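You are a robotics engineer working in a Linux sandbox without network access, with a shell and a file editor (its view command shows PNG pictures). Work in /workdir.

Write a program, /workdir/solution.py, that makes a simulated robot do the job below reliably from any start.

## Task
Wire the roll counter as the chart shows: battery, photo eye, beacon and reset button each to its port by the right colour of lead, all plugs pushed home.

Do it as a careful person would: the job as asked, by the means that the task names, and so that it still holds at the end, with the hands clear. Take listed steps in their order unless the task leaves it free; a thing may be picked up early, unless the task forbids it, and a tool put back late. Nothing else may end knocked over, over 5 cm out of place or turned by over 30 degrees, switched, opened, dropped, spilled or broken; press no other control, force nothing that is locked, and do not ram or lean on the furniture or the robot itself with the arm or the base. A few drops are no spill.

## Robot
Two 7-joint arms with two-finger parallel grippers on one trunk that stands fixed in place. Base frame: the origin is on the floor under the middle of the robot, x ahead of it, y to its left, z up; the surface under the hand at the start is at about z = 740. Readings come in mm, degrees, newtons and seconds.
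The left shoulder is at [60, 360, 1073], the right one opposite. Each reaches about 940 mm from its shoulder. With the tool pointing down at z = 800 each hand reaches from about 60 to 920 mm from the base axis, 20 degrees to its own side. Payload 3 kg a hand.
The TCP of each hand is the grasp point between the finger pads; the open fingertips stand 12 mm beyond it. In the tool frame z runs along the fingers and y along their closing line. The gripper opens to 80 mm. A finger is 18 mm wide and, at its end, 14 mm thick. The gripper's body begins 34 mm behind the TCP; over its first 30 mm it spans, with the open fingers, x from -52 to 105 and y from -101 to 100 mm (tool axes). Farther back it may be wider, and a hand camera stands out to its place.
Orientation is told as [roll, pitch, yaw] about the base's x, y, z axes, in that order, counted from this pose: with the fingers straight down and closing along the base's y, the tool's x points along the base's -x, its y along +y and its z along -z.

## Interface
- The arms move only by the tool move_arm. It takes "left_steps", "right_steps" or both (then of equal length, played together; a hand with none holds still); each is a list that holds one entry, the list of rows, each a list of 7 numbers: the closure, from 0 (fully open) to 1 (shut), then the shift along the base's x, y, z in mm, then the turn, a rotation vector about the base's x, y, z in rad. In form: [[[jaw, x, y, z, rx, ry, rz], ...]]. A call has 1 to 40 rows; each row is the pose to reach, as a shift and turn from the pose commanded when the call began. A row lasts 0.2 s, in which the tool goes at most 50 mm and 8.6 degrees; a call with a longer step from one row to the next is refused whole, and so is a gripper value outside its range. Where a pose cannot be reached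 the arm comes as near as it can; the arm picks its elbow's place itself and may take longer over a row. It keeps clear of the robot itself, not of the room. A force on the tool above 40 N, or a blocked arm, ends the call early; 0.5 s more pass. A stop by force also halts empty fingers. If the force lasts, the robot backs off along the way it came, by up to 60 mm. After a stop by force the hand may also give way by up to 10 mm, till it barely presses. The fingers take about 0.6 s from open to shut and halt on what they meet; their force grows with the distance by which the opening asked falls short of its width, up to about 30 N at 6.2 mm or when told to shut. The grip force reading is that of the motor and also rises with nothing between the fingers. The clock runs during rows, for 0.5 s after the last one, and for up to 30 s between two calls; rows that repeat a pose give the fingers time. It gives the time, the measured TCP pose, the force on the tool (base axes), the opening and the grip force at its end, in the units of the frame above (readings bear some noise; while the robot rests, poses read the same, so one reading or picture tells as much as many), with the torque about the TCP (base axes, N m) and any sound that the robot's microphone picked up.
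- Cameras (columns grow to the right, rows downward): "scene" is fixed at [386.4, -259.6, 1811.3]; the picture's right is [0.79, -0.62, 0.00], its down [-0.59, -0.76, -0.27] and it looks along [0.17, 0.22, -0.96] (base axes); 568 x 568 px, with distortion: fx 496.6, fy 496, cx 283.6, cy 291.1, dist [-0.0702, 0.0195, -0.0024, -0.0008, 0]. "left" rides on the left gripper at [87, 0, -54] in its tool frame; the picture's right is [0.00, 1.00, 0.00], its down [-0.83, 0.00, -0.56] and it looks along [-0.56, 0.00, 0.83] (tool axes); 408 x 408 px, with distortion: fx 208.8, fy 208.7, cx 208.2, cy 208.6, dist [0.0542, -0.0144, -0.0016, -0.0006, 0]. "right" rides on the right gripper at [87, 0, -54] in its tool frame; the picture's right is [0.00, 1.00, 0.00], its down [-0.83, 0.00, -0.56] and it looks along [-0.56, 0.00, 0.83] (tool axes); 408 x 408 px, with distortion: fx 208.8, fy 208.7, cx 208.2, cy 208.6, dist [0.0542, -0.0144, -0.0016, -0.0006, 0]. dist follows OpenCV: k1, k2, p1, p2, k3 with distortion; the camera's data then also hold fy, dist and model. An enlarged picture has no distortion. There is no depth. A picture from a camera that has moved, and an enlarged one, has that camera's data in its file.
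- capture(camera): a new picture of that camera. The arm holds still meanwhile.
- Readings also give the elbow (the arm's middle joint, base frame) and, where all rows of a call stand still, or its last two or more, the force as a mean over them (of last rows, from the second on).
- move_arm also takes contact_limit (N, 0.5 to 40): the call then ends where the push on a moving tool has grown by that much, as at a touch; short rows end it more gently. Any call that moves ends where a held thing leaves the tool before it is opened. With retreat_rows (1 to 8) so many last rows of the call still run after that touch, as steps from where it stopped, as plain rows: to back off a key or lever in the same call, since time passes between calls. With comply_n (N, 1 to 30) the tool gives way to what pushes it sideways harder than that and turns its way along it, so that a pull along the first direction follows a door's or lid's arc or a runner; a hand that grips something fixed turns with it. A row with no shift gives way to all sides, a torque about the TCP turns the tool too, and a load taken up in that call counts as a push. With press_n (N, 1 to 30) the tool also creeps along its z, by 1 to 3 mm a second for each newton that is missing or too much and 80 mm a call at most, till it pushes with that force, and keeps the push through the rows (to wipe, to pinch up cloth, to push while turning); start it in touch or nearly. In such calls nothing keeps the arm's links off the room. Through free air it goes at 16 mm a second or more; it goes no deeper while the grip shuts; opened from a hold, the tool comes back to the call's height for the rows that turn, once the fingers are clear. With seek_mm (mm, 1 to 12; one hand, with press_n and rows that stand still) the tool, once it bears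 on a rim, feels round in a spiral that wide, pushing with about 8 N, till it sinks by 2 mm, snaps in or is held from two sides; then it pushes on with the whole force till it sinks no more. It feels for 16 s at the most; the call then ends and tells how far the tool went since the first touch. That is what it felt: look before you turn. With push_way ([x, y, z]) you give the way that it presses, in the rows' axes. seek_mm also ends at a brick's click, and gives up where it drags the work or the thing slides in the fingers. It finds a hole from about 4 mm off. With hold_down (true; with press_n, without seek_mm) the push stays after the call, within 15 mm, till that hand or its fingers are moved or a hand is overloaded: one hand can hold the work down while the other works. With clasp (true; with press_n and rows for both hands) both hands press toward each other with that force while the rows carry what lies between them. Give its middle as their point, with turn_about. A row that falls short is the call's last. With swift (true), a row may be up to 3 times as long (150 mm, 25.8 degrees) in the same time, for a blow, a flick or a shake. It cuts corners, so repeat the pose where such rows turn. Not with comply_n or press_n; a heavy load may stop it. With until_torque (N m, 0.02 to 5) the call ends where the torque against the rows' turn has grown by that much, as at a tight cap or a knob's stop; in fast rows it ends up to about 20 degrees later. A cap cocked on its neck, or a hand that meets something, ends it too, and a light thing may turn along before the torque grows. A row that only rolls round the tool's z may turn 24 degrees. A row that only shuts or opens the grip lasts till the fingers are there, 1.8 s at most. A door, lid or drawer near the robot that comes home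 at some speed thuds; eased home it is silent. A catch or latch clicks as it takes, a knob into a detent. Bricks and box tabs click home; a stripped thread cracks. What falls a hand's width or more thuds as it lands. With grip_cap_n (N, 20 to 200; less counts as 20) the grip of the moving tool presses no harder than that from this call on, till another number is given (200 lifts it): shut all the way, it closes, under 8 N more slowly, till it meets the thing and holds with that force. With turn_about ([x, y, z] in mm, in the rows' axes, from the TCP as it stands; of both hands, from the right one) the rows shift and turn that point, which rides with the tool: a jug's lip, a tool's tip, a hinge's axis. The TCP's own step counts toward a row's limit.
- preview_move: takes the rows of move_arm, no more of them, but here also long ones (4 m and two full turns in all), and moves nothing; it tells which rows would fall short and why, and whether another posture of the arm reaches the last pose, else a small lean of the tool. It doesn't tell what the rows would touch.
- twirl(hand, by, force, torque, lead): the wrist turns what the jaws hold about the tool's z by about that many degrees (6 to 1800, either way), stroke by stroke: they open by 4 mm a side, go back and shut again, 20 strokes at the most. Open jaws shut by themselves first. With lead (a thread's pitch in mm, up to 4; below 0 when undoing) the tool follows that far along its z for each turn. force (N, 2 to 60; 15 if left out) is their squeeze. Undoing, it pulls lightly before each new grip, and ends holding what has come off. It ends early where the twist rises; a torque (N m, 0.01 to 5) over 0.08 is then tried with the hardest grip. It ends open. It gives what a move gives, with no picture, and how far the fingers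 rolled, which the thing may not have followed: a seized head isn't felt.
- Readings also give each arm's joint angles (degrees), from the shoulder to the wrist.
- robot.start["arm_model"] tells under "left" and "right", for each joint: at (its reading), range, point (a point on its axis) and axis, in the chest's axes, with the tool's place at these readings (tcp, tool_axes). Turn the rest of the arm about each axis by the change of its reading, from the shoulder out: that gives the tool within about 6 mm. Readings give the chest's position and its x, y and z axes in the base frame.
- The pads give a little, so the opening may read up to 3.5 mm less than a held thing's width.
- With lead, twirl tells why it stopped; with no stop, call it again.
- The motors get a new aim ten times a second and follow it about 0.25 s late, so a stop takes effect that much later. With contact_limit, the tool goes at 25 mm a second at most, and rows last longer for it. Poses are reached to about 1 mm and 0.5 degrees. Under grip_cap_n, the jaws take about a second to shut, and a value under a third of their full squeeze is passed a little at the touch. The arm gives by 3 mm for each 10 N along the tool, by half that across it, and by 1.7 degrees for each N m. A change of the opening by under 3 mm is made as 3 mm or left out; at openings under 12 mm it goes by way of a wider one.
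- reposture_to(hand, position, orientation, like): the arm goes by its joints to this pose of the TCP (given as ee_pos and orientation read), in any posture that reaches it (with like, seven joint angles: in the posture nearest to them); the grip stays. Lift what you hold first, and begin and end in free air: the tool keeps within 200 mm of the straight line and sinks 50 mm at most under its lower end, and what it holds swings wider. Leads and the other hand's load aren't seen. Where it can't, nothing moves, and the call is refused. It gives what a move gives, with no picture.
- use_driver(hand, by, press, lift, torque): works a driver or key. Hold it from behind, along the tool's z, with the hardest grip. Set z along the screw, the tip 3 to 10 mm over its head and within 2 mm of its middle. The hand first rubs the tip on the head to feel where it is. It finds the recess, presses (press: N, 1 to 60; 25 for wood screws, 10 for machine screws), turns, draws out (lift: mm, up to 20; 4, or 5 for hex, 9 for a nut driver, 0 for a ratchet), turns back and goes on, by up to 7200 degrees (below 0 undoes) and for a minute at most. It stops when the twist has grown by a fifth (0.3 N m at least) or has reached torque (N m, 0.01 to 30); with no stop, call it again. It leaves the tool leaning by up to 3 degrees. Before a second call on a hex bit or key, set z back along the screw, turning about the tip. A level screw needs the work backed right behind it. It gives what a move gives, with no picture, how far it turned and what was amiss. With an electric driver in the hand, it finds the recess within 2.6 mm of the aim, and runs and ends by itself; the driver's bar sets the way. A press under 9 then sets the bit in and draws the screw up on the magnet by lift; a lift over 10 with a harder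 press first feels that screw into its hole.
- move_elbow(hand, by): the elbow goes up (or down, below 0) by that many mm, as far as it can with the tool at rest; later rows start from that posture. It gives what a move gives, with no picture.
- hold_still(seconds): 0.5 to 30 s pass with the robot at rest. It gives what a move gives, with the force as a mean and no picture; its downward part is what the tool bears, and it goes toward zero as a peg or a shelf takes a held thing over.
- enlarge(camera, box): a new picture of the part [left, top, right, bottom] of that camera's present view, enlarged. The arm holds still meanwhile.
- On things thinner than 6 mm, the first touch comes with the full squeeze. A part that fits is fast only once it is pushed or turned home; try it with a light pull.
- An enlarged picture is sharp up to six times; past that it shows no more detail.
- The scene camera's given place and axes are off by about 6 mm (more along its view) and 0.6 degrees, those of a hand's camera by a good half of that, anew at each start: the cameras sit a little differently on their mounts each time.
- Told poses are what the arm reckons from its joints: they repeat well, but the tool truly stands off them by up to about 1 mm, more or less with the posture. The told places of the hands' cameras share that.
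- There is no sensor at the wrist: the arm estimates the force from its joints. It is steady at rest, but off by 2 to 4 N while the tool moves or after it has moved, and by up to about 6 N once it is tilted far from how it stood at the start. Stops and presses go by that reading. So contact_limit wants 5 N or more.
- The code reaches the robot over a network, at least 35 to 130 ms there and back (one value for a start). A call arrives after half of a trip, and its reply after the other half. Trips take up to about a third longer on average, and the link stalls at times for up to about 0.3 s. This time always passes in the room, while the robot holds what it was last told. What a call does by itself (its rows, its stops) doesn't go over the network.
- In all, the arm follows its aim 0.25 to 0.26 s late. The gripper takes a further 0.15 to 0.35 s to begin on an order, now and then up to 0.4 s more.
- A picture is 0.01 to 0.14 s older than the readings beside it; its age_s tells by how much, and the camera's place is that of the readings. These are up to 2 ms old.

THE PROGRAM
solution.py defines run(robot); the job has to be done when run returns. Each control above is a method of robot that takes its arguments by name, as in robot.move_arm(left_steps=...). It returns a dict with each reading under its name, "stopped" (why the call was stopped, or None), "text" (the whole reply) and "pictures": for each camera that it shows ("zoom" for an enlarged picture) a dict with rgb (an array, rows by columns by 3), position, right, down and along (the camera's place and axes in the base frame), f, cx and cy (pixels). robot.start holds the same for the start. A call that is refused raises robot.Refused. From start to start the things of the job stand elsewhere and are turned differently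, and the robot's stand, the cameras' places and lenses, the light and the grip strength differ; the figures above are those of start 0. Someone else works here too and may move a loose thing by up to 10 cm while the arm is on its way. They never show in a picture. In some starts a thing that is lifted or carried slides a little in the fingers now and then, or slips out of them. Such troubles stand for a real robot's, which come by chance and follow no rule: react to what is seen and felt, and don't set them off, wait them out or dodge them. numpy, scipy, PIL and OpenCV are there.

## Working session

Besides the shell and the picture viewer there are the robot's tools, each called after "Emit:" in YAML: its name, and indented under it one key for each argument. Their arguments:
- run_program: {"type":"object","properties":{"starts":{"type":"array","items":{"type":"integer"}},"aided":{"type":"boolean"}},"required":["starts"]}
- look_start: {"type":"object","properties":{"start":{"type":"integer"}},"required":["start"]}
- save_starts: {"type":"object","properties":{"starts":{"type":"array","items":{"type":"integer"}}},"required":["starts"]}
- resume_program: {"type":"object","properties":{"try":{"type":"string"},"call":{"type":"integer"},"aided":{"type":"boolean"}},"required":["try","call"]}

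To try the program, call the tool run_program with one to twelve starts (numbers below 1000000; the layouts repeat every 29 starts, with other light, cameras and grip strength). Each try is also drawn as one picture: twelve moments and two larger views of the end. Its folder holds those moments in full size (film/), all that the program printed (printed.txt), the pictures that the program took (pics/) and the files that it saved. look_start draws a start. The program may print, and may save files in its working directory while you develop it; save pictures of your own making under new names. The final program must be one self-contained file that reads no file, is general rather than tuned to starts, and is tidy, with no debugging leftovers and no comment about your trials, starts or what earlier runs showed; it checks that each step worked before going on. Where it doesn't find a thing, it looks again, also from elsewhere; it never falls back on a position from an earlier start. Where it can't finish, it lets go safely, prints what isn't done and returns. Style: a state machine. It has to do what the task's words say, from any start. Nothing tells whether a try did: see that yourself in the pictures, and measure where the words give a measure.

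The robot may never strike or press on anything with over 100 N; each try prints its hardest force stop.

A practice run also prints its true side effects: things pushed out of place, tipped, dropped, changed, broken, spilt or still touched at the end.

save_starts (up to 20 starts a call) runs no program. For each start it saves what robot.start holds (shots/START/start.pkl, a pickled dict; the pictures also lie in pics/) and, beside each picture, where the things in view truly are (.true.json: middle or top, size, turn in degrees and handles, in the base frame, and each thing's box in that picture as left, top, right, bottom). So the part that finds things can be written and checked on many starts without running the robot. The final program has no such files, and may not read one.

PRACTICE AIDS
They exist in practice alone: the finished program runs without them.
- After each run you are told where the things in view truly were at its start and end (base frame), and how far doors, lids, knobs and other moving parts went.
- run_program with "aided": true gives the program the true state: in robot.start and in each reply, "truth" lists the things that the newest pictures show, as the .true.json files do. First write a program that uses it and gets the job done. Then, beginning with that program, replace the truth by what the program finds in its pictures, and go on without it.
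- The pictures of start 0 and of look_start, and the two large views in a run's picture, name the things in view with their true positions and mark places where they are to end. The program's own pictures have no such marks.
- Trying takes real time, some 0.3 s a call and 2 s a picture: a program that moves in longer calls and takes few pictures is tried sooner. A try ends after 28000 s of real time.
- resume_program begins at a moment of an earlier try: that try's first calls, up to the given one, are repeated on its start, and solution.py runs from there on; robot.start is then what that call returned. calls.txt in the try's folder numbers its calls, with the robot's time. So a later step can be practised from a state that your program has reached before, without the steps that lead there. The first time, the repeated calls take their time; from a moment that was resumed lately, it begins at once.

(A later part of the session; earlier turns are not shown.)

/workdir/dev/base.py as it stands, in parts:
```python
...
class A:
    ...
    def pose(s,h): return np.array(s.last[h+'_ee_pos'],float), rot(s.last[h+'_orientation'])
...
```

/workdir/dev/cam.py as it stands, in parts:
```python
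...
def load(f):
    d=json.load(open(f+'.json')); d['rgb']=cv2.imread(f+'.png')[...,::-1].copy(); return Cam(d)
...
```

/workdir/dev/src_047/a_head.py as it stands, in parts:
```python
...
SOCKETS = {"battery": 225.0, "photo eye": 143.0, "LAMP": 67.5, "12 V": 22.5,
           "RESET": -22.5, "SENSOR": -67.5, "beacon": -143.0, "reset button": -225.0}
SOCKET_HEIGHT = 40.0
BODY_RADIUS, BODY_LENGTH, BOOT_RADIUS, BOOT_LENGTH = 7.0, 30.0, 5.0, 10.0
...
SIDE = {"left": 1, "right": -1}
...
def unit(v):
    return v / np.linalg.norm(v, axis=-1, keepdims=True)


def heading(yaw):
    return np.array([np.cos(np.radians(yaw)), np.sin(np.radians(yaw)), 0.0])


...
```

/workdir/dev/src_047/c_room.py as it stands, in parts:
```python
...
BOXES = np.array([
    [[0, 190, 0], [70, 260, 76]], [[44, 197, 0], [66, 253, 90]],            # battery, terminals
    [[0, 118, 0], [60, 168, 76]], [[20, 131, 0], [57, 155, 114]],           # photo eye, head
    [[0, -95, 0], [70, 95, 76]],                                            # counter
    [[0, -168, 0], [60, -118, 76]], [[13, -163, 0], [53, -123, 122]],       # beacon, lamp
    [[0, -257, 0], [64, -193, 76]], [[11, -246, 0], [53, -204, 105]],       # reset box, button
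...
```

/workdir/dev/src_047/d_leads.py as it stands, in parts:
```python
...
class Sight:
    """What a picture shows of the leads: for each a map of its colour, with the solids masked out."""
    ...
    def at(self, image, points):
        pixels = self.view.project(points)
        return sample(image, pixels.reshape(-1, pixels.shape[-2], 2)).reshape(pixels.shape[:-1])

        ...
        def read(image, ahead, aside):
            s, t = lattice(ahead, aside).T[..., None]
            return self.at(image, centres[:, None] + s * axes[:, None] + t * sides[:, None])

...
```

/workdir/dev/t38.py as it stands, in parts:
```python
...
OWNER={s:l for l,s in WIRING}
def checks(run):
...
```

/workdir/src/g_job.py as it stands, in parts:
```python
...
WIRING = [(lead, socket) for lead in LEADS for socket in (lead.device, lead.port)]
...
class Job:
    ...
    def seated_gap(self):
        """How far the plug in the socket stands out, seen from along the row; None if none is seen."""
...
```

```bash
cd /workdir; sed -n 1,66p src/a_head.py; sed -n 26,64p src/d_leads.py; sed -n 150,172p src/d_leads.py; cat src/e_arm.py
```

```text
"""Wires the roll counter: each device to its port, by the lead that the chart shows.

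The program finds the row of boxes, calibrates both hand cameras on its sockets and then
works through the leads with a state machine (class Job). Lengths are in mm, angles in
degrees. All planning is done in the row's frame: x points into the boxes' faces, y to the
left along them, z up from the table.
"""
from dataclasses import dataclass

import cv2
import numpy as np
from scipy import ndimage, optimize, sparse, spatial
from scipy.spatial.transform import Rotation


@dataclass(frozen=True)
class Lead:
    colour: str
    hue: float
    hue_range: float
    pin: float      # length of the plugs' pins
    device: str
    port: str
    hand: str       # the side on which it is laid out


# The chart.
LEADS = (Lead("red", 2, 9, 10, "battery", "12 V", "left"),
         Lead("yellow", 49, 13, 14, "photo eye", "SENSOR", "left"),
         Lead("blue", 211, 18, 14, "beacon", "LAMP", "right"),
         Lead("green", 139, 22, 30, "reset button", "RESET", "right"))

# The equipment: where each socket sits along the row, and the sizes of plug and cord.
SOCKETS = {"battery": 225.0, "photo eye": 143.0, "LAMP": 67.5, "12 V": 22.5,
           "RESET": -22.5, "SENSOR": -67.5, "beacon": -143.0, "reset button": -225.0}
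SOCKET_HEIGHT = 40.0
BODY_RADIUS, BODY_LENGTH, BOOT_RADIUS, BOOT_LENGTH = 7.0, 30.0, 5.0, 10.0
CORD_RADIUS, CORD_LENGTH = 2.5, 390.0
TABLE_HEIGHT = 740.0

# The robot.
SIDE = {"left": 1, "right": -1}
SHOULDER = np.array([60.0, 360.0, 0.0])     # the left one, from the chest
WRIST = np.array([88.0, 0.0, -207.0])       # in the tool's frame
ARM_LENGTH = 705.0                          # from the shoulder to the wrist
EASY_POSTURE = [0, 0, 0, 125, 0, 55, 0]     # joint angles, far from their ends
FULL_OPENING, FINGER_WIDTH, FINGER_THICKNESS = 80.0, 18.0, 14.0
FINGERTIP = 12.0                            # beyond the TCP

# The way of working. A plug is held with the fingers leaning ahead, which keeps the hand off the boxes.
GRIP_TILT = 25.0
GRIP_BEHIND = 24.0                          # the TCP behind the front of the plug's body
GRIP_HEIGHT = 16.6                          # the TCP over the table as a plug is taken
TIP_HEIGHT = 1.9                            # its fingertips then
PINCH_TIP_HEIGHT = 1.3                      # the fingertips as a cord is taken
SKEWS = (0, -13, 13, -26, 26)
WIDE_SKEWS = (*SKEWS, -36, 36, -45, 45)
CARRY_HEIGHT, SAFE_HEIGHT, HOIST_HEIGHT = 80.0, 150.0, 410.0
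TRIES_PER_LEAD = 40

UP = np.array([0.0, 0.0, 1.0])


# ---------------------------------------------------------------- geometry

def unit(v):
def ramp(value, zero, one):
    return np.clip((value - zero) / (one - zero), 0, 1)


class Sight:
    """What a picture shows of the leads: for each a map of its colour, with the solids masked out."""

    def __init__(self, view, solids):
        self.view = view
        rays, eye = view.rays(), view.pose.p
        self.free = rays[..., 2] < -0.15
        for low, high in solids:
            a, b = (low - 1.5 - eye) / rays, (high + 1.5 - eye) / rays
            self.free &= np.maximum(np.minimum(a, b).max(2), 0) > np.maximum(a, b).min(2)
        table = self.free & on_table(eye - rays * eye[2] / np.minimum(rays[..., 2:], -0.15))
        rgb = blur(view.rgb, 0.6)
        rgb /= np.median(rgb[table] if table.sum() > 500 else rgb.reshape(-1, 3), 0) + 1e-3
        self.hue, self.saturation, self.value = cv2.split(cv2.cvtColor(rgb, cv2.COLOR_RGB2HSV))
        self.colours = {lead: self.colour_map(lead) * self.free for lead in LEADS}

    def colour_map(self, lead):
        """1 on the lead's colour, 0 off it, and a half on its edges. A bright spot may be paler."""
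        chroma = self.saturation * self.value * ramp(abs(wrap(self.hue - lead.hue)), lead.hue_range + 6, lead.hue_range)
        near = np.ones((5, 5))
        glare = np.clip(1.2 * self.value, 1, 1.8)
        vivid = cv2.dilate(ramp(self.saturation * glare, 0.25, 0.42) * ramp(chroma, 0.1, 0.2), near)
        return ramp(chroma / (cv2.dilate(chroma, near) + 1e-3), 0.25, 0.75) * vivid

    def at(self, image, points):
        pixels = self.view.project(points)
        return sample(image, pixels.reshape(-1, pixels.shape[-2], 2)).reshape(pixels.shape[:-1])

    def from_above(self, lead, height, step=2.0):
        """The colour map redrawn on a level plane: the grid's points and the values there."""
        x, y = np.meshgrid(np.arange(TABLE_FRONT - 90, 300, step), np.arange(-TABLE_SIDE, TABLE_SIDE, step))
        grid = np.dstack([x, y, np.full_like(x, height)])
        near = np.linalg.norm(grid - self.view.pose.p, axis=2) < 620
        return grid, self.at(self.colours[lead], grid) * near


    def seated_gap(self, lead, socket):
        """How far the plug in a socket stands out from being home; None if there is no such plug."""
        axis = heading(0)
        home = np.array([-BODY_LENGTH, SOCKETS[socket], SOCKET_HEIGHT])
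        side = unit(np.cross(axis, home - self.view.pose.p))
        colour = self.colour_map(lead)
        rears = lattice(np.arange(-lead.pin - 4, 5, 0.25), np.arange(-3.5, 3.6, 0.5))

        def share(start, end):
            """How much of a strip as wide as the body has its colour, for each place of the body's rear end."""
            places = rears[:, None] + lattice(np.arange(start + 0.25, end, 0.5), np.arange(-5.5, 6))
            return self.at(colour, home + places @ np.array([axis, side])).mean(1)

        edge = (share(0, 8) - share(-8, 0)) * (share(0, BODY_LENGTH - 4) > 0.85)
        return -float(rears[edge.argmax(), 0]) if edge.max() > 0.6 else None

    def behind(self, points, plug):
        """Which of the points are seen where a plug's body is."""
        rays = unit(points - self.view.pose.p)
        spine = plug.point(np.linspace(-12, 12, 7)) - self.view.pose.p
        return np.linalg.norm(np.cross(rays[:, None], spine), axis=2).min(1) < BODY_RADIUS + 3.5



# ---------------------------------------------------------------- an arm

class Arm:
    """One arm with its camera, moved by stances in the row's frame."""

    def __init__(self, robot, name):
        self.robot, self.name, self.side = robot, name, SIDE[name]
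        self.frame, self.mount = row_frame(0, 0, 0), IDENTITY
        self.opening = FULL_OPENING
        self.sounds = []
        self.read(robot.start)
        self.lens = View(robot.start["pictures"][name], self.tool)
        self.shoulder = np.array(robot.start["chest position"]) + SHOULDER * [1, self.side, 1]

    def read(self, reply):
        turn = Rotation.from_euler("xyz", reply[f"{self.name}_orientation"], degrees=True).as_matrix()
        self.tool = Pose(np.array(reply[f"{self.name}_ee_pos"], float), turn @ FINGERS_DOWN)
        self.width = reply[f"{self.name}_width"]
        self.stopped = reply["stopped"]
        self.sounds += [line for line in reply["text"].splitlines() if line.startswith("heard")]

    def heard(self, sound):
        """Whether there was such a sound since the last time that this was asked."""
        before = len(self.sounds)
        self.sounds = [line for line in self.sounds if sound not in line]
        return len(self.sounds) < before

    def holds(self, thickness):
        return max(thickness - 3.5, 1) < self.width < thickness + 1.5

    @property
    def stance(self):
        pose = self.frame.inverse() @ self.tool
        _, pitch, yaw = Rotation.from_matrix(pose.R @ FINGERS_DOWN).as_euler("xyz", degrees=True)
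        return stance_at(pose.p, -pitch, self.wrist_yaw(yaw))

    def wrist_yaw(self, yaw):
        """The same heading, counted within the turn that this wrist has."""
        middle = -60 * self.side
        return middle + wrap(yaw - middle)

    def spare_reach(self, stance):
        """Roughly how much nearer than the arm's limits a stance is."""
        wrist = (self.frame @ tool_pose(stance)).apply(WRIST)
        return min(ARM_LENGTH - np.linalg.norm(wrist - self.shoulder), 155 - abs(stance[4] + 60 * self.side))

    def rows(self, stances):
        poses = [self.frame @ tool_pose(stance) for stance in stances]
        return [[1 - self.opening / FULL_OPENING, *(pose.p - self.tool.p).tolist(),
                 *Rotation.from_matrix(pose.R @ self.tool.R.T).as_rotvec().tolist()] for pose in poses]

    def preview(self, stances):
        """What the robot says of going from here through these stances."""
        steps = steps_along([self.stance, *stances], 45)
        steps = [steps[round(i)] for i in np.linspace(0, len(steps) - 1, min(len(steps), 40))]
        return self.robot.preview_move(**{f"{self.name}_steps": [self.rows(steps)]})["text"]

    def reaches(self, stances):
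        return "fall short" not in self.preview(stances)

    def mirrored(self, stance):
        """A stance of the left hand, for this hand."""
        return np.array(stance, float) * [1, self.side, 1, 1, self.side]

    def play(self, rows, **options):
        self.read(self.robot.move_arm(**{f"{self.name}_steps": [rows]}, **options))

    def stay(self, rows, **options):
        self.play([[1 - self.opening / FULL_OPENING] + [0.0] * 6] * rows, **options)

    def move(self, stances, step=45, **options):
        """Goes through the stances, `step` mm a row; tells whether it got to the last."""
        steps = steps_along([self.stance, *stances], step)
        for first in range(0, len(steps), 40):
            self.play(self.rows(steps[first:first + 40]), **options)
            if self.stopped:
                return False
        return np.linalg.norm((self.stance - stances[-1])[:3]) < 4

    def untwist(self, goal):
        """Rises to the height of a stance and goes to it by the joints, into the arm's easy posture."""
        self.move([at_height(self.stance, goal[2])])
        pose = self.frame @ tool_pose(goal)
        angles = Rotation.from_matrix(pose.R @ FINGERS_DOWN).as_euler("xyz", degrees=True)
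        self.read(self.robot.reposture_to(hand=self.name, position=pose.p.tolist(), orientation=angles.tolist(),
                                          like=EASY_POSTURE))

    def way_to(self, goal, solids):
        """A way for the empty hand: straight if that is high and clear, else over the top."""
        here = self.stance
        if (min(here[2], goal[2]) > 90
                and clearance(steps_along([here, goal], 25), hand_shape(FULL_OPENING), solids) > 20):
            return [goal]
        return [at_height(here, max(here[2], SAFE_HEIGHT)), at_height(goal, max(goal[2], SAFE_HEIGHT)), goal]

    def set_jaws(self, opening):
        self.opening = opening
        self.stay(2)

    def pixels_of(self, points):
        """Where the hand's camera now sees these points."""
        return self.lens.project((self.tool.inverse() @ self.frame).apply(points), self.lens.pose @ self.mount)

    def picture(self):
        return self.robot.capture(camera=self.name)["pictures"][self.name]

    def look(self, at=None):
        """The camera's whole view, or the part of it around the points `at`, enlarged."""
        if at is None:
            return View(self.picture(), self.frame, self.mount)
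        size = np.array(self.lens.rgb.shape[1::-1])
        pixels = np.clip(self.pixels_of(at), 0, size)
        side = int(np.clip(np.ptp(pixels, axis=0).max(), size.min() / 6, size.min()))
        corner = np.clip((pixels.min(0) + pixels.max(0) - side) / 2, 0, size - side).astype(int)
        reply = self.robot.enlarge(camera=self.name, box=[*corner.tolist(), *(corner + side).tolist()])
        return View(reply["pictures"]["zoom"], self.frame, self.mount)
```

```bash
cd /workdir; cat dev/t38.py; cat dev/lib.py; cat dev/tail.py; cat build.sh; ls runs/050_start599883/pics | grep zoom | grep png | tr '\n' ' '
```

```text
"""collects all seated-check pictures as resampled colour strips"""
exec(open('dev/t12.py').read())
from multiprocessing import Pool
OWNER={s:l for l,s in WIRING}
def checks(run):
    frame,m=calib(run); out=[]
    for f in sorted(glob.glob(f'/workdir/runs/{run}/pics/*zoom*.json'),key=lambda f:int(os.path.basename(f).split('_')[0])):
        d=json.load(open(f))
        if abs(d['right'][0])<.995 or not 900<d['position'][2]<1000: continue
        hand='left' if d['along'][1]<0 else 'right'
        v=View(pic(f),frame,m[hand]); c=np.array(v.rgb.shape[1::-1])/2
        ss=[s for s in SOCKETS if OWNER[s].hand==hand]
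        off=[np.linalg.norm(v.project([-40,SOCKETS[s],40])-c) for s in ss]
        if min(off)<60: out.append((f,v,ss[int(np.argmin(off))]))
    return out
def one(run):
    out=[]
    try:
        for f,v,s in checks(run):
            lead=OWNER[s]; axis=heading(0); home=np.array([-BODY_LENGTH,SOCKETS[s],SOCKET_HEIGHT])
            side=unit(np.cross(axis,home-v.pose.p)); ahead,aside=np.arange(-60,40,.25),np.arange(-16,16,.25)
            S2=Sight(v,BOXES)
            out.append((run,os.path.basename(f)[:-10],s,S2.seated_gap(lead,s),(255*S2.at(S2.colour_map(lead),home+ahead[:,None,None]*axis+aside[:,None]*side)).astype(np.uint8)))
    except Exception as e: print(run,e)
    return out
if __name__=='__main__':
    runs=[os.path.basename(d) for d in sorted(glob.glob('runs/0*')) if os.path.basename(d)[:3] in '012 013 016 022 027 028 029 030 035 039 040'.split()]
    cv2.setNumThreads(1)
    with Pool(2) as p: R=[x for o in p.map(one,runs) for x in o]
    pickle.dump(R,open('dev/t38.pkl','wb')); print(len(R))
import sys, glob, json, os, pickle, numpy as np, cv2, time
src=''.join(open(f).read() for f in sorted(glob.glob('/workdir/src/[a-z]_*.py')))
exec(compile(src,'core','exec'),globals())
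def pic(f):
    f=f.replace('.png','').replace('.json','')
    d=json.load(open(f+'.json')); d['rgb']=cv2.imread(f+'.png')[...,::-1].copy(); return d
def pics(run,cam): return [pic(f) for f in sorted(glob.glob(f'{run}/pics/*_{cam}.png'))]
def truth0(layout):
    T={}
    for c in ['scene','left','right']:
        for t in json.load(open(f'/workdir/shots/{layout%29}/pics/000_{c}.true.json'))['things']: T[(t['name'],tuple(t['centre']))]=t
    return list(T.values())
def show(f,ims,cols):
    ims=[(np.clip(i,0,1)*255).astype(np.uint8) if i.dtype!=np.uint8 else i for i in ims]
    ims=[np.dstack([i]*3) if i.ndim==2 else i for i in ims]
    H=max(i.shape[0] for i in ims); W=max(i.shape[1] for i in ims)
    ims=[np.pad(i,((0,H-i.shape[0]+2),(0,W-i.shape[1]+2),(0,0))) for i in ims]
    while len(ims)%cols: ims.append(np.zeros_like(ims[0]))
    cv2.imwrite(f,np.vstack([np.hstack(ims[i:i+cols]) for i in range(0,len(ims),cols)])[...,::-1])
np.set_printoptions(precision=2,suppress=True,linewidth=200)
def entries(run):
    """log entries of picture calls, with 'file' and a corrected View maker"""
    L=[e for e in pickle.load(open(f'/workdir/runs/{run}/log.pkl','rb')) if e['call'] in('capture','enlarge')]
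    F=[f for f in sorted(glob.glob(f'/workdir/runs/{run}/pics/*.png'),key=lambda f:int(os.path.basename(f).split('_')[0])) if not os.path.basename(f).startswith('000')]
    for e,f in zip(L,F): e['file']=f
    return L[:len(F)]
def eview(e):
    a=e['arms'][e['hand']]; return View(pic(e['file']),Pose(a[0],a[1]),Pose(a[2],a[3]))
def upright(e,size=400):
    im=cv2.resize(pic(e['file'])['rgb'][::-1,::-1].copy(),(size,size),interpolation=cv2.INTER_CUBIC)
    cv2.putText(im,f"{e['file'].split('/')[-3][9:]} {e['n']} {e['state'][:6]} {e['lead']}",(4,16),0,.5,(255,255,0),1); return im
class _R:
    start=pickle.load(open('/workdir/shots/0/start.pkl','rb'))
    def preview_move(s,**k): return dict(text='ok')
def earm(e):
    a=e['arms'][e['hand']]; arm=Arm(_R(),e['hand']); arm.frame=Pose(a[0],a[1]); arm.mount=Pose(a[2],a[3]); arm.tool=Pose(a[4],a[5]); return arm
def esolids(e): return solids_with(e['plugged'])
def elead(e): return [l for l in LEADS if l.colour==e['lead']][0]
def elay(e): return read_lay(Sight(eview(e),esolids(e)),elead(e))
COL=dict(red=(255,0,0),yellow=(255,255,0),blue=(0,60,255),green=(0,255,0))
def plan_image(lay,side,solids=BOXES,k=.6):
    P=lambda p:(int((330-(p[1]-side*270))*k),int((300-p[0])*k))
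    im=np.full((int(560*k),int(680*k),3),90,np.uint8); cv2.rectangle(im,P([-200,-640]),P([420,640]),(130,130,130),-1)
    for lo,hi in solids: cv2.rectangle(im,P(lo),P(hi),(30,30,30),1)
    for q in lay.others: cv2.circle(im,P(q),1,(200,200,200),-1)
    for q in np.concatenate([lay.cord,*[plug_points(p,lay.lead) for p in lay.plugs]]): cv2.circle(im,P(q),1,COL[lay.lead.colour],-1)
    return im,P


# ---- dev tail (logging only)
import pickle, time
np.set_printoptions(precision=1, suppress=True, linewidth=200)
_LOG = []
_F = open("log.txt", "w")
def _log(*a):
    print(*a, file=_F, flush=True)
class _Spy:
    def __init__(s, robot):
        s._r = robot; s.start = robot.start; s.Refused = robot.Refused; s.n = 0; s.truth = robot.start.get("truth"); s.t = 0; s.job = None; s.state = ""
    def __getattr__(s, name):
        f = getattr(s._r, name)
        def call(**kw):
            r = f(**kw); s.n += 1; s.truth = r.get("truth", s.truth); s.t = r.get("time", s.t)
            if name == "reposture_to":
                _log(f"   {s.n} t{s.t} REPOSTURE", kw, r[kw["hand"] + "_joint angles"], r["stopped"])
            elif name == "move_arm":
                h = "left" if "left_steps" in kw else "right"
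                a = s.job.arms[h]; keep = list(a.sounds); a.read(r); a.sounds = keep
                ex = [l for l in r["text"].split("\n") if "heard" in l or "went" in l or "short" in l]
                _log(f"   {s.n} t{s.t} {h[0]} {len(kw[h+'_steps'][0])}r", a.stance, "F", r[h + "_contact_force"], "w", r[h + "_width"], "g", r[h + "_grip_force"], "J", np.round(r[h + "_joint angles"]).astype(int), {k: v for k, v in kw.items() if "steps" not in k and k != "push_way"} or "", r["stopped"] or "", *ex)
            elif name == "preview_move":
                if "short" in r["text"]: _log(f"   {s.n} preview", r["text"][:200])
            else: _log(f"   {s.n} {name}", kw.get("camera"))
            j = s.job
            _LOG.append(dict(n=s.n, call=name, state=s.state, truth=s.truth, lead=j.lead and j.lead.colour, socket=j.socket, plugged=set(j.plugged),
                             hand=j.arm and j.arm.name, arms={h: (a.frame.p, a.frame.R, a.mount.p, a.mount.R, a.tool.p, a.tool.R) for h, a in j.arms.items()}))
            return r
        return call
def _true_plugs(spy, job):
    out = []
    for t in spy.truth or []:
        if job.lead and t["name"] == job.lead.colour + " plug":
            c = job.arm.frame.inverse().apply(np.array(t["centre"]) + heading(t["yaw"] + 90) * (5 - job.lead.pin / 2))
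            out.append(f"({c[0]:.0f} {c[1]:.0f} {c[2]:.0f} y{wrap(t['yaw']+90):.0f} t{t['tilt']})")
    return " ".join(out)
def run(robot):
    spy = _Spy(robot); job = spy.job = Job(spy); state = job.locate_row; seq = []
    try:
        while state:
            spy.state = state.__name__
            _log(f"{spy.state} {job.lead and job.lead.colour} {job.socket} t{spy.t} truth {_true_plugs(spy, job)}")
            if spy.state in ("pick", "shift_lead", "lay_out_afresh"): _log("   seen", *[f"{p.centre[:2]} y{p.yaw:.0f}" for p in job.lay.plugs], len(job.lay.cord))
            n = len(job.plugged)
            seq.append(dict(survey="s", shift_lead="D", pick="p", carry="c", insert="i", put_down="B", unplug="U", lay_out_afresh="H", check_plug="v", press_again="P", feel_for_plug="F", look_again="L").get(spy.state, ""))
            state = state()
            if len(job.plugged) > n: seq.append(" ")
            if spy.t > DEV_LIMIT: _log("limit"); break
    finally:
        pickle.dump(_LOG, open("log.pkl", "wb"))
        print("".join(seq), len(job.checked), "t", spy.t)
_gap = Job.seated_gap
def _seated(self):
    g = _gap(self); _log("   gap", self.lead.colour, self.socket, g); return g
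Job.seated_gap = _seated
_take = Job.take
def _took(self, grasp):
    _log("   take", grasp.stance, f"open {grasp.opening:.0f} thick {grasp.thickness}"); return _take(self, grasp)
Job.take = _took
_held = held_plug
def held_plug(view, tcp, lead):
    p, b = _held(view, tcp, lead); _log(f"   held pitch {p.pitch:.1f} boot {b} centre", p.centre - tcp); return p, b
_screened = screened
def screened(view, tcp, lead):
    r = _screened(view, tcp, lead)
    if r: _log("   SCREENED")
    return r
DEV_LIMIT = 1500
#!/bin/bash
cd /workdir
if [ "$1" = dev ]; then cat src/[a-z]_*.py dev/tail.py > solution.py; else cat src/[a-z]_*.py > solution.py; fi
python3 -m py_compile solution.py && (python3 -m pyflakes solution.py 2>/dev/null; wc -l solution.py)
046_zoom.png 064_zoom.png 067_zoom.png 080_zoom.png 091_zoom.png 095_zoom.png 105_zoom.png 116_zoom.png 120_zoom.png 131_zoom.png 142_zoom.png 159_zoom.png 162_zoom.png 172_zoom.png 186_zoom.png 189_zoom.png 199_zoom.png 210_zoom.png 214_zoom.png 223_zoom.png 239_zoom.png 253_zoom.png 266_zoom.png 276_zoom.png 287_zoom.png 302_zoom.png 317_zoom.png 320_zoom.png 329_zoom.png 339_zoom.png 354_zoom.png 357_zoom.png 367_zoom.png 378_zoom.png 381_zoom.png 389_zoom.png 402_zoom.png 406_zoom.png 410_zoom.png 414_zoom.png 422_zoom.png 426_zoom.png 430_zoom.png 434_zoom.png 
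```

```bash
cd /workdir; cat > dev/t50.py <<'E'
exec(open('dev/lib.py').read())
HOME={'red':15,'yellow':13,'blue':13,'green':5}
rows=[]
for d in sorted(glob.glob('runs/*/log.pkl')):
    run=d.split('/')[1]
    try: L=pickle.load(open(d,'rb'))
    except Exception: continue
    L=[e for e in L if isinstance(e,dict) and 'arms' in e]
    if not L or not L[-1].get('truth'): continue
    fr=L[-1]['arms']['left'][0]; x0=760 if fr[0]>735 else 710; y0=round(fr[1]/50)*50
    series={}
    last=None
    for e in L:
        if e['truth'] is last or not e['truth'] or e['call'] not in ('capture','enlarge'): continue
        last=e['truth']
        for t in e['truth']:
            if not t['name'].endswith('plug'): continue
            c=np.array(t['centre']); col=t['name'].split()[0]
            for l,s in WIRING:
                if l.colour==col and s in e['plugged'] and abs(c[1]-y0-SOCKETS[s])<3 and abs(c[2]-780)<3:
                    series.setdefault(s,[]).append((e['n'],round(x0-HOME[col]-c[0],2),round(c[2]-780,2)))
    for s,v in series.items(): rows.append((run,s,v))
pickle.dump(rows,open('dev/t50.pkl','wb'))
g=np.array([v[-1][1] for _,_,v in rows]); print(len(g),np.unique(np.round(g,1),return_counts=True))
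for run,s,v in rows:
    if max(abs(x[1]) for x in v)>0.35:
        short=[v[0]]+[b for a,b in zip(v,v[1:]) if abs(a[1]-b[1])>0.15]
        print(run,s,short,'last',v[-1])
E
python3 dev/t50.py | cut -c1-220 | head -70
```

```text
853 (array([0., 1., 2., 3.]), array([819,  31,   2,   1]))
009_start29 battery [(47, np.float64(1.0), np.float64(1.0))] last (278, np.float64(1.0), np.float64(0.0))
009_start35 battery [(58, np.float64(1.0), np.float64(1.0))] last (269, np.float64(1.0), np.float64(0.0))
010_start40 battery [(75, np.float64(0.0), np.float64(0.0)), (85, np.float64(1.0), np.float64(0.0))] last (346, np.float64(1.0), np.float64(0.0))
010_start41 battery [(59, np.float64(0.0), np.float64(0.0)), (81, np.float64(1.0), np.float64(-1.0))] last (271, np.float64(1.0), np.float64(0.0))
010_start42 12 V [(138, np.float64(1.0), np.float64(0.0))] last (338, np.float64(1.0), np.float64(0.0))
010_start44 beacon [(144, np.float64(0.0), np.float64(0.0)), (155, np.float64(2.0), np.float64(0.0))] last (345, np.float64(2.0), np.float64(0.0))
011_start44 battery [(48, np.float64(1.0), np.float64(-1.0))] last (346, np.float64(1.0), np.float64(-1.0))
011_start45 LAMP [(201, np.float64(8.0), np.float64(0.0)), (210, np.float64(6.0), np.float64(0.0)), (219, np.float64(0.0), np.float64(0.0))] last (304, np.float64(0.0), np.float64(0.0))
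011_start55 battery [(72, np.float64(1.0), np.float64(-1.0))] last (237, np.float64(1.0), np.float64(0.0))
011_start55 12 V [(102, np.float64(1.0), np.float64(1.0))] last (237, np.float64(1.0), np.float64(1.0))
011_start57 battery [(49, np.float64(1.0), np.float64(1.0))] last (217, np.float64(1.0), np.float64(0.0))
012_start59 photo eye [(113, np.float64(1.0), np.float64(0.0))] last (289, np.float64(1.0), np.float64(0.0))
012_start59 LAMP [(208, np.float64(1.0), np.float64(0.0))] last (289, np.float64(1.0), np.float64(0.0))
012_start59 RESET [(266, np.float64(3.0), np.float64(0.0))] last (289, np.float64(3.0), np.float64(0.0))
012_start60 12 V [(118, np.float64(1.0), np.float64(0.0))] last (303, np.float64(1.0), np.float64(0.0))
012_start60 photo eye [(149, np.float64(1.0), np.float64(0.0))] last (303, np.float64(1.0), np.float64(0.0))
012_start60 SENSOR [(181, np.float64(1.0), np.float64(0.0))] last (303, np.float64(1.0), np.float64(0.0))
012_start60 beacon [(201, np.float64(0.0), np.float64(-1.0)), (212, np.float64(1.0), np.float64(0.0))] last (303, np.float64(1.0), np.float64(0.0))
012_start65 photo eye [(113, np.float64(1.0), np.float64(0.0))] last (271, np.float64(1.0), np.float64(0.0))
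012_start66 photo eye [(97, np.float64(1.0), np.float64(0.0))] last (290, np.float64(1.0), np.float64(0.0))
012_start67 reset button [(201, np.float64(2.0), np.float64(0.0))] last (253, np.float64(2.0), np.float64(0.0))
012_start68 photo eye [(102, np.float64(1.0), np.float64(0.0)), (141, np.float64(0.0), np.float64(0.0))] last (295, np.float64(0.0), np.float64(0.0))
012_start68 SENSOR [(177, np.float64(1.0), np.float64(0.0))] last (295, np.float64(1.0), np.float64(0.0))
012_start68 beacon [(196, np.float64(1.0), np.float64(-1.0))] last (295, np.float64(1.0), np.float64(0.0))
012_start68 LAMP [(214, np.float64(1.0), np.float64(0.0))] last (295, np.float64(1.0), np.float64(0.0))
012_start73 SENSOR [(129, np.float64(1.0), np.float64(0.0))] last (321, np.float64(1.0), np.float64(0.0))
012_start76 photo eye [(97, np.float64(1.0), np.float64(0.0))] last (255, np.float64(1.0), np.float64(0.0))
012_start76 SENSOR [(121, np.float64(1.0), np.float64(-1.0))] last (261, np.float64(1.0), np.float64(-1.0))
012_start77 photo eye [(97, np.float64(1.0), np.float64(0.0))] last (371, np.float64(1.0), np.float64(0.0))
012_start82 battery [(60, np.float64(1.0), np.float64(0.0))] last (255, np.float64(1.0), np.float64(0.0))
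012_start82 SENSOR [(142, np.float64(1.0), np.float64(0.0))] last (255, np.float64(1.0), np.float64(0.0))
012_start82 beacon [(161, np.float64(1.0), np.float64(0.0))] last (255, np.float64(1.0), np.float64(0.0))
013_start79 SENSOR [(144, np.float64(4.0), np.float64(0.0)), (154, np.float64(0.0), np.float64(-1.0))] last (290, np.float64(0.0), np.float64(0.0))
016_start292 battery [(145, np.float64(0.0), np.float64(0.0)), (168, np.float64(1.0), np.float64(0.0))] last (409, np.float64(1.0), np.float64(0.0))
016_start295 reset button [(302, np.float64(0.0), np.float64(0.0)), (330, np.float64(9.0), np.float64(0.0)), (356, np.float64(0.0), np.float64(0.0))] last (429, np.float64(0.0), np.float64(0.0))
027_start190546 reset button [(367, np.float64(0.0), np.float64(0.0)), (397, np.float64(8.0), np.float64(0.0)), (434, np.float64(0.0), np.float64(0.0))] last (490, np.float64(0.0), np.float64(0.0))
027_start644965 battery [(96, np.float64(0.0), np.float64(0.0)), (190, np.float64(1.0), np.float64(1.0))] last (395, np.float64(1.0), np.float64(0.0))
028_start190546 battery [(115, np.float64(1.0), np.float64(-1.0))] last (400, np.float64(1.0), np.float64(-1.0))
046_start113228 battery [(62, np.float64(0.0), np.float64(0.0)), (989, np.float64(1.0), np.float64(0.0))] last (989, np.float64(1.0), np.float64(0.0))
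```

```bash
cd /workdir; cat dev/t12.py; nproc; cat > dev/t51.py <<'E'
"""final-check pictures: gap and an RGB strip round the nose"""
src38=open('dev/t38.py').read().split("def one(run)")[0]
exec(src38)
def one(run):
    out=[]
    try:
        for f,v,s in checks(run):
            lead=OWNER[s]; axis=heading(0); home=np.array([-BODY_LENGTH,SOCKETS[s],SOCKET_HEIGHT])
            side=unit(np.cross(axis,home-v.pose.p)); ahead,aside=np.arange(-20,45,.125),np.arange(-12,12,.25)
            S2=Sight(v,BOXES); P=home+ahead[:,None,None]*axis+aside[:,None]*side
            rgb=np.dstack([S2.at(v.rgb[...,i].astype(np.float32),P) for i in range(3)])
            out.append((run,int(os.path.basename(f)[:-10]),s,S2.seated_gap(lead,s),rgb.astype(np.float16),v.pose.p-home))
    except Exception as e: print(run,repr(e))
    return out
if __name__=='__main__':
    runs=[os.path.basename(d) for d in sorted(glob.glob('runs/0*')) if os.path.basename(d)[:3] in '012 013 016 027 028 029 030 035 039 040 048 049 050'.split()]
    cv2.setNumThreads(1)
    with Pool(2) as p: R=[x for o in p.map(one,runs,1) for x in o]
    pickle.dump(R,open('dev/t51.pkl','wb')); print(len(R))
E
time python3 dev/t51.py
```

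```text
exec(open('dev/lib.py').read())
def aims(run):
    """aim pictures of any run: (file, view, tcp, lead); the row's axes are taken to be the base's"""
    out=[]
    for f in sorted(glob.glob(f'/workdir/runs/{run}/pics/*zoom*.png'),key=lambda f:int(os.path.basename(f).split('_')[0])):
        d=pic(f)
        if d['position'][2]<830 and d['f']>1000 and d['along'][0]>0.7:
            v=View(d); best=None
            rgb=v.rgb[::-1,::-1]; n=rgb.shape[0]
            hsv=cv2.cvtColor(np.ascontiguousarray(rgb[int(.5*n):,int(.33*n):int(.67*n)]),cv2.COLOR_RGB2HSV)
            lead=max(LEADS,key=lambda l:((abs(wrap(hsv[...,0]-l.hue))<l.hue_range+5)&(hsv[...,1]>.55)).sum())
            arm=Arm(_R(),lead.hand)
            out.append((f,v,(v.pose@arm.lens.pose.inverse()).p,lead))
    return out
def profile(view,tcp,lead):
    pure = cv2.cvtColor(np.float32([[[lead.hue, 1, 1]]]), cv2.COLOR_HSV2RGB).ravel()
    usual = tcp + [GRIP_BEHIND - BODY_LENGTH, 0, BODY_RADIUS - GRIP_HEIGHT]
    rears = usual + lattice([0], np.arange(-1.5, 1.6, 0.25), np.arange(-6, 8, 0.2))
    inside, outside = (arc_colours(view, rears, BOOT_RADIUS + by, 70) for by in (-0.7, 0.1))
    scores = (outside @ unit(pure - pure.mean()) - np.ptp(inside, axis=2)).mean(1)
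    rear = rears[scores.argmax()] if scores.max() > 0.04 else usual
    ray = rear + BODY_RADIUS * UP - view.pose.p
    hidden = rear + BODY_LENGTH * ray / ray[0]
    noses = hidden + np.outer(np.arange(13, -1, -0.1), UP)
    noses = noses[view.inside(view.project(noses + (BODY_RADIUS + 0.8) * UP), 3)]
    inside, outside = (arc_colours(view, noses, BODY_RADIUS + by, 30) for by in (0, 0.8))
    steps = np.median((outside - inside) / ((outside + inside).max(2, keepdims=True) + 0.1), 1)
    d=steps[10:]-steps[:-10]
    return np.degrees(np.arctan((noses[10:,2]-rear[2])/30)),d,unit(pure-pure.mean())
def plot(curves,title,w=300,h=220,xr=(-15,18),yr=(-.06,.14)):
    im=np.full((h,w,3),255,np.uint8)
    X=lambda x:(np.asarray(x)-xr[0])/(xr[1]-xr[0])*w; Y=lambda y:h-(np.asarray(y)-yr[0])/(yr[1]-yr[0])*h
    for y in (0,.035): cv2.line(im,(0,int(Y(y))),(w,int(Y(y))),(180,180,180))
    for x in (-10,0,10): cv2.line(im,(int(X(x)),0),(int(X(x)),h),(180,180,180))
    for x,y,c in curves: cv2.polylines(im,[np.c_[X(x),Y(y)].astype(np.int32)],False,c,1,cv2.LINE_AA)
    cv2.putText(im,title,(3,14),0,.45,(0,0,0),1); return im
def calib(run):
    d=f'/workdir/runs/{run}'; c=f'{d}/calib.pkl'
    if not os.path.exists(c):
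        L,R,S=[[pic(f) for f in sorted(glob.glob(f'{d}/pics/*_{cam}.png'),key=lambda f:int(os.path.basename(f).split('_')[0]))[:4]] for cam in('left','right','scene')]
        rough,_=guess_row([View(p[0]) for p in (S,L,R)])
        row,m=calibrate([match_sockets([View(p) for p in X[1:4]],rough) for X in (L,R)],np.r_[rough,TABLE_HEIGHT])
        pickle.dump((row,[(x.p,x.R) for x in m]),open(c,'wb'))
    row,m=pickle.load(open(c,'rb'))
    return row_frame(*row),dict(left=Pose(*m[0]),right=Pose(*m[1]))
def aims2(run):
    frame,mounts=calib(run); out=[]
    for f,v,t,l in aims(run):
        out.append((f,View(pic(f),frame,mounts[l.hand]),frame.inverse().apply(t),l))
    return out
2
1167
real	4m47.504s
user	8m43.050s
sys	0m37.274s
```

```bash
cd /workdir; cat > dev/t52.py <<'E'
exec(open('dev/lib.py').read())
OWNER={s:l for l,s in WIRING}
R=pickle.load(open('dev/t51.pkl','rb'))
T={(r,s):v[-1][1] for r,s,v in pickle.load(open('dev/t50.pkl','rb'))}
last={}
for run,n,s,g,rgb,eye in R:
    if g is not None: last[run,s]=(g,n,eye)
runs=sorted({r for r,_ in last}); rows=[]
for run in runs:
    for hand in SIDE:
        ss=[s for s in SOCKETS if OWNER[s].hand==hand and (run,s) in last]
        if len(ss)<4: continue
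        g=np.array([last[run,s][0] for s in ss])
        for s,x in zip(ss,g): rows.append((run,s,x,x-np.median(g),T.get((run,s))))
a=np.array([r[2] for r in rows]); b=np.array([r[3] for r in rows])
print(len(rows),'abs',a.mean(),a.std(),a.min(),a.max(),'rel',b.std())
print(np.unique(np.round(b,3),return_counts=True))
for s in SOCKETS: print(s,np.mean([r[3] for r in rows if r[1]==s and not r[4]]).round(2),np.std([r[3] for r in rows if r[1]==s and not r[4]]).round(2))
for r in rows:
    if r[3]>0.45 or r[4]: print(r[0],r[1],'abs %.2f rel %.2f'%r[2:4],'truth',r[4])
for r in rows:
    if r[0] in('050_start834606','048_start535632','048_start575785','039_start607106'): print('  ',r)
E
python3 dev/t52.py
```

```text
1080 abs -0.3886574074074074 0.8600837347482301 -3.0 3.5 rel 0.441788881200202
(array([-1.62, -1.38, -1.25, -1.12, -1.  , -0.88, -0.75, -0.62, -0.5 , -0.38, -0.25, -0.12,  0.  ,  0.12,  0.25,  0.38,  0.5 ,  0.62,  0.75,  0.88,  1.  ,  1.12,  1.25,  1.38,  1.5 ,  2.25]), array([  1,   2,   4,   8,   9,  17,  25,  42,  42,  73,  99, 133, 169, 134, 112,  82,  38,  36,  17,  12,   6,   6,   4,   6,   1,   2]))
battery -0.04 0.57
photo eye 0.04 0.32
LAMP -0.01 0.47
12 V -0.0 0.29
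RESET -0.02 0.26
SENSOR -0.1 0.48
beacon 0.01 0.23
reset button -0.01 0.58
012_start59 photo eye abs 1.25 rel 1.38 truth 1.0
012_start59 LAMP abs 2.00 rel 0.75 truth 1.0
012_start59 RESET abs 3.50 rel 2.25 truth 3.0
012_start60 photo eye abs 0.50 rel 0.25 truth 1.0
012_start60 12 V abs 0.25 rel 0.00 truth 1.0
012_start60 SENSOR abs 0.25 rel 0.00 truth 1.0
012_start60 beacon abs 2.75 rel 1.38 truth 1.0
012_start63 SENSOR abs -0.00 rel 0.62 truth 0.0
012_start65 photo eye abs -1.00 rel 0.62 truth 1.0
012_start66 battery abs -1.00 rel 0.62 truth 0.0
012_start66 photo eye abs -0.25 rel 1.38 truth 1.0
012_start67 reset button abs 2.00 rel 2.25 truth 2.0
012_start68 battery abs 1.25 rel 0.62 truth 0.0
012_start68 SENSOR abs 0.50 rel -0.12 truth 1.0
012_start68 LAMP abs 2.50 rel 1.50 truth 1.0
012_start68 beacon abs 1.00 rel 0.00 truth 1.0
012_start73 SENSOR abs -0.75 rel 0.25 truth 1.0
012_start76 photo eye abs 0.50 rel 0.62 truth 1.0
012_start76 SENSOR abs -0.25 rel -0.12 truth 1.0
012_start76 reset button abs 0.50 rel 0.50 truth 0.0
012_start77 photo eye abs 0.75 rel 0.12 truth 1.0
012_start77 SENSOR abs 1.25 rel 0.62 truth 0.0
012_start82 battery abs -0.75 rel 0.25 truth 1.0
012_start82 SENSOR abs -1.00 rel 0.00 truth 1.0
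012_start82 beacon abs 0.75 rel 0.38 truth 1.0
013_start58 12 V abs -0.50 rel 0.50 truth 0.0
013_start58 SENSOR abs -0.50 rel 0.50 truth 0.0
013_start58 reset button abs 0.25 rel 0.50 truth 0.0
013_start61 SENSOR abs -1.00 rel 0.50 truth 0.0
013_start61 reset button abs -0.50 rel 0.88 truth 0.0
013_start69 SENSOR abs 1.25 rel 0.62 truth 0.0
013_start69 reset button abs 1.50 rel 1.00 truth 0.0
013_start70 reset button abs 0.75 rel 0.75 truth 0.0
013_start75 photo eye abs -1.25 rel 0.62 truth 0.0
013_start80 battery abs -0.75 rel 0.62 truth 0.0
013_start80 LAMP abs 0.75 rel 0.88 truth 0.0
013_start81 battery abs -0.00 rel 0.62 truth 0.0
013_start81 LAMP abs 0.50 rel 0.75 truth 0.0
013_start85 12 V abs 1.25 rel 0.50 truth 0.0
013_start85 SENSOR abs 1.25 rel 0.50 truth 0.0
013_start85 reset button abs 0.75 rel 0.88 truth 0.0
016_start292 battery abs -0.50 rel -0.38 truth 1.0
016_start292 reset button abs 1.25 rel 0.88 truth 0.0
016_start299 battery abs -0.25 rel 0.62 truth 0.0
016_start299 LAMP abs 0.25 rel 0.62 truth 0.0
016_start300 battery abs -0.25 rel 0.50 truth 0.0
016_start300 LAMP abs 0.75 rel 0.50 truth 0.0
016_start304 battery abs 0.75 rel 0.88 truth 0.0
016_start304 LAMP abs 0.75 rel 1.12 truth 0.0
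027_start164286 battery abs -0.25 rel 0.88 truth 0.0
027_start164286 LAMP abs -0.25 rel 0.75 truth 0.0
027_start164286 RESET abs -0.50 rel 0.50 truth 0.0
027_start190546 reset button abs 0.75 rel 0.75 truth 0.0
027_start435203 12 V abs 0.25 rel 0.62 truth 0.0
027_start435203 reset button abs 0.50 rel 0.62 truth 0.0
027_start644965 battery abs -1.25 rel 0.00 truth 1.0
027_start74322 reset button abs -0.25 rel 0.62 truth 0.0
027_start747817 reset button abs 1.50 rel 1.25 truth 0.0
028_start190546 battery abs -1.75 rel -0.75 truth 1.0
028_start190546 reset button abs 1.00 rel 0.75 truth 0.0
028_start331510 battery abs -0.25 rel 0.62 truth 0.0
028_start331510 LAMP abs 0.25 rel 0.62 truth 0.0
028_start506651 LAMP abs -0.00 rel 0.50 truth 0.0
028_start99685 LAMP abs 1.00 rel 0.62 truth 0.0
029_start112185 SENSOR abs -0.50 rel 0.62 truth None
029_start112185 reset button abs 0.25 rel 1.12 truth None
029_start414574 LAMP abs -0.25 rel 0.75 truth None
029_start45656 beacon abs 1.00 rel 0.50 truth None
029_start45656 reset button abs 1.25 rel 0.75 truth None
029_start544107 12 V abs -0.75 rel 0.50 truth None
029_start910678 SENSOR abs 0.50 rel 0.88 truth None
030_start187441 battery abs 0.75 rel 1.38 truth None
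030_start187441 photo eye abs -0.00 rel 0.62 truth None
030_start187441 LAMP abs 1.75 rel 0.62 truth None
030_start346325 reset button abs -0.50 rel 0.50 truth None
030_start363312 photo eye abs 0.50 rel 0.50 truth None
030_start565773 LAMP abs 1.00 rel 0.62 truth None
030_start63934 photo eye abs -0.00 rel 1.38 truth None
030_start63934 LAMP abs -0.50 rel 0.75 truth None
030_start711590 battery abs -0.50 rel 0.88 truth None
030_start711590 LAMP abs -0.25 rel 0.62 truth None
030_start783343 battery abs -0.00 rel 0.50 truth None
030_start806637 battery abs 0.25 rel 0.88 truth None
030_start878271 LAMP abs -0.75 rel 0.62 truth None
030_start9510 battery abs 1.00 rel 1.38 truth None
030_start9510 LAMP abs 0.50 rel 0.88 truth None
030_start9510 RESET abs 0.25 rel 0.62 truth None
035_start434054 RESET abs -0.25 rel 1.12 truth None
035_start628844 reset button abs 0.25 rel 0.75 truth None
035_start633995 battery abs -0.25 rel 0.50 truth None
035_start671372 SENSOR abs -0.75 rel 0.88 truth None
035_start726958 battery abs 0.75 rel 0.75 truth None
039_start113228 reset button abs 1.75 rel 1.00 truth None
039_start240445 battery abs -0.25 rel 0.62 truth None
039_start240445 LAMP abs 0.50 rel 0.62 truth None
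039_start433935 battery abs 0.25 rel 0.62 truth None
039_start466869 reset button abs 0.75 rel 1.12 truth None
039_start827214 reset button abs -0.00 rel 0.75 truth None
040_start167923 12 V abs 0.75 rel 0.75 truth None
040_start167923 reset button abs 0.75 rel 0.62 truth None
040_start199549 battery abs -0.25 rel 0.50 truth None
040_start199549 photo eye abs -0.25 rel 0.50 truth None
040_start199549 LAMP abs 0.75 rel 0.62 truth None
040_start359068 battery abs 1.50 rel 1.12 truth None
040_start359068 LAMP abs 1.00 rel 1.00 truth None
040_start390826 battery abs 0.25 rel 0.50 truth None
040_start390826 LAMP abs -0.00 rel 0.50 truth None
040_start764258 reset button abs -0.25 rel 0.62 truth None
040_start846785 SENSOR abs -0.00 rel 0.75 truth None
040_start846785 reset button abs -0.25 rel 1.00 truth None
048_start388083 reset button abs 1.25 rel 0.50 truth None
048_start424585 SENSOR abs 1.25 rel 0.50 truth None
048_start98923 SENSOR abs -0.25 rel 0.50 truth None
048_start98923 reset button abs -0.50 rel 0.88 truth None
048_start99276 reset button abs -0.00 rel 0.62 truth None
049_start203079 SENSOR abs 0.25 rel 0.62 truth None
049_start203079 beacon abs -0.50 rel 0.50 truth None
049_start203079 reset button abs 0.25 rel 1.25 truth None
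049_start458029 LAMP abs 2.00 rel 0.50 truth None
049_start584957 12 V abs -0.75 rel 0.50 truth None
049_start584957 SENSOR abs -0.50 rel 0.75 truth None
049_start584957 reset button abs 1.50 rel 1.00 truth None
049_start747110 battery abs 0.25 rel 0.50 truth None
049_start747110 LAMP abs 0.75 rel 0.50 truth None
050_start335778 battery abs 0.50 rel 0.75 truth None
050_start335778 RESET abs 1.00 rel 0.50 truth None
050_start495705 12 V abs 0.25 rel 0.62 truth None
050_start495705 SENSOR abs 0.25 rel 0.62 truth None
050_start495705 reset button abs 0.75 rel 0.50 truth None
050_start537451 battery abs 0.50 rel 1.25 truth None
050_start537451 photo eye abs -0.25 rel 0.50 truth None
050_start537451 LAMP abs 0.50 rel 0.62 truth None
050_start599883 battery abs 1.00 rel 0.50 truth None
050_start599883 photo eye abs 1.75 rel 1.25 truth None
050_start599883 LAMP abs 0.75 rel 0.50 truth None
050_start680536 SENSOR abs -0.25 rel 1.12 truth None
050_start680536 reset button abs 0.50 rel 1.00 truth None
050_start834606 12 V abs -0.25 rel 0.50 truth None
050_start834606 SENSOR abs -0.25 rel 0.50 truth None
050_start834606 reset button abs -0.25 rel 0.75 truth None
050_start982892 battery abs -0.50 rel 0.50 truth None
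050_start982892 LAMP abs -0.50 rel 0.50 truth None
   ('039_start607106', 'battery', np.float64(-0.0), np.float64(-0.0), None)
   ('039_start607106', 'photo eye', np.float64(-0.25), np.float64(-0.25), None)
   ('039_start607106', '12 V', np.float64(0.25), np.float64(0.25), None)
   ('039_start607106', 'SENSOR', np.float64(-0.0), np.float64(-0.0), None)
   ('039_start607106', 'LAMP', np.float64(0.25), np.float64(-0.75), None)
   ('039_start607106', 'RESET', np.float64(0.75), np.float64(-0.25), None)
   ('039_start607106', 'beacon', np.float64(1.25), np.float64(0.25), None)
   ('039_start607106', 'reset button', np.float64(1.25), np.float64(0.25), None)
   ('048_start535632', 'battery', np.float64(-1.25), np.float64(0.125), None)
   ('048_start535632', 'photo eye', np.float64(-1.0), np.float64(0.375), None)
   ('048_start535632', '12 V', np.float64(-1.5), np.float64(-0.125), None)
   ('048_start535632', 'SENSOR', np.float64(-1.5), np.float64(-0.125), None)
   ('048_start535632', 'LAMP', np.float64(-0.0), np.float64(0.25), None)
   ('048_start535632', 'RESET', np.float64(-0.25), np.float64(0.0), None)
   ('048_start535632', 'beacon', np.float64(-0.25), np.float64(0.0), None)
   ('048_start535632', 'reset button', np.float64(-0.5), np.float64(-0.25), None)
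   ('048_start575785', 'battery', np.float64(1.25), np.float64(0.0), None)
   ('048_start575785', 'photo eye', np.float64(1.25), np.float64(0.0), None)
   ('048_start575785', '12 V', np.float64(1.25), np.float64(0.0), None)
   ('048_start575785', 'SENSOR', np.float64(0.5), np.float64(-0.75), None)
   ('048_start575785', 'LAMP', np.float64(-0.25), np.float64(0.0), None)
   ('048_start575785', 'RESET', np.float64(-0.25), np.float64(0.0), None)
   ('048_start575785', 'beacon', np.float64(-0.25), np.float64(0.0), None)
   ('048_start575785', 'reset button', np.float64(-0.5), np.float64(-0.25), None)
   ('050_start834606', 'battery', np.float64(-1.5), np.float64(-0.75), None)
   ('050_start834606', 'photo eye', np.float64(-1.25), np.float64(-0.5), None)
   ('050_start834606', '12 V', np.float64(-0.25), np.float64(0.5), None)
   ('050_start834606', 'SENSOR', np.float64(-0.25), np.float64(0.5), None)
   ('050_start834606', 'LAMP', np.float64(-1.5), np.float64(-0.5), None)
   ('050_start834606', 'RESET', np.float64(-1.25), np.float64(-0.25), None)
   ('050_start834606', 'beacon', np.float64(-0.75), np.float64(0.25), None)
   ('050_start834606', 'reset button', np.float64(-0.25), np.float64(0.75), None)
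```

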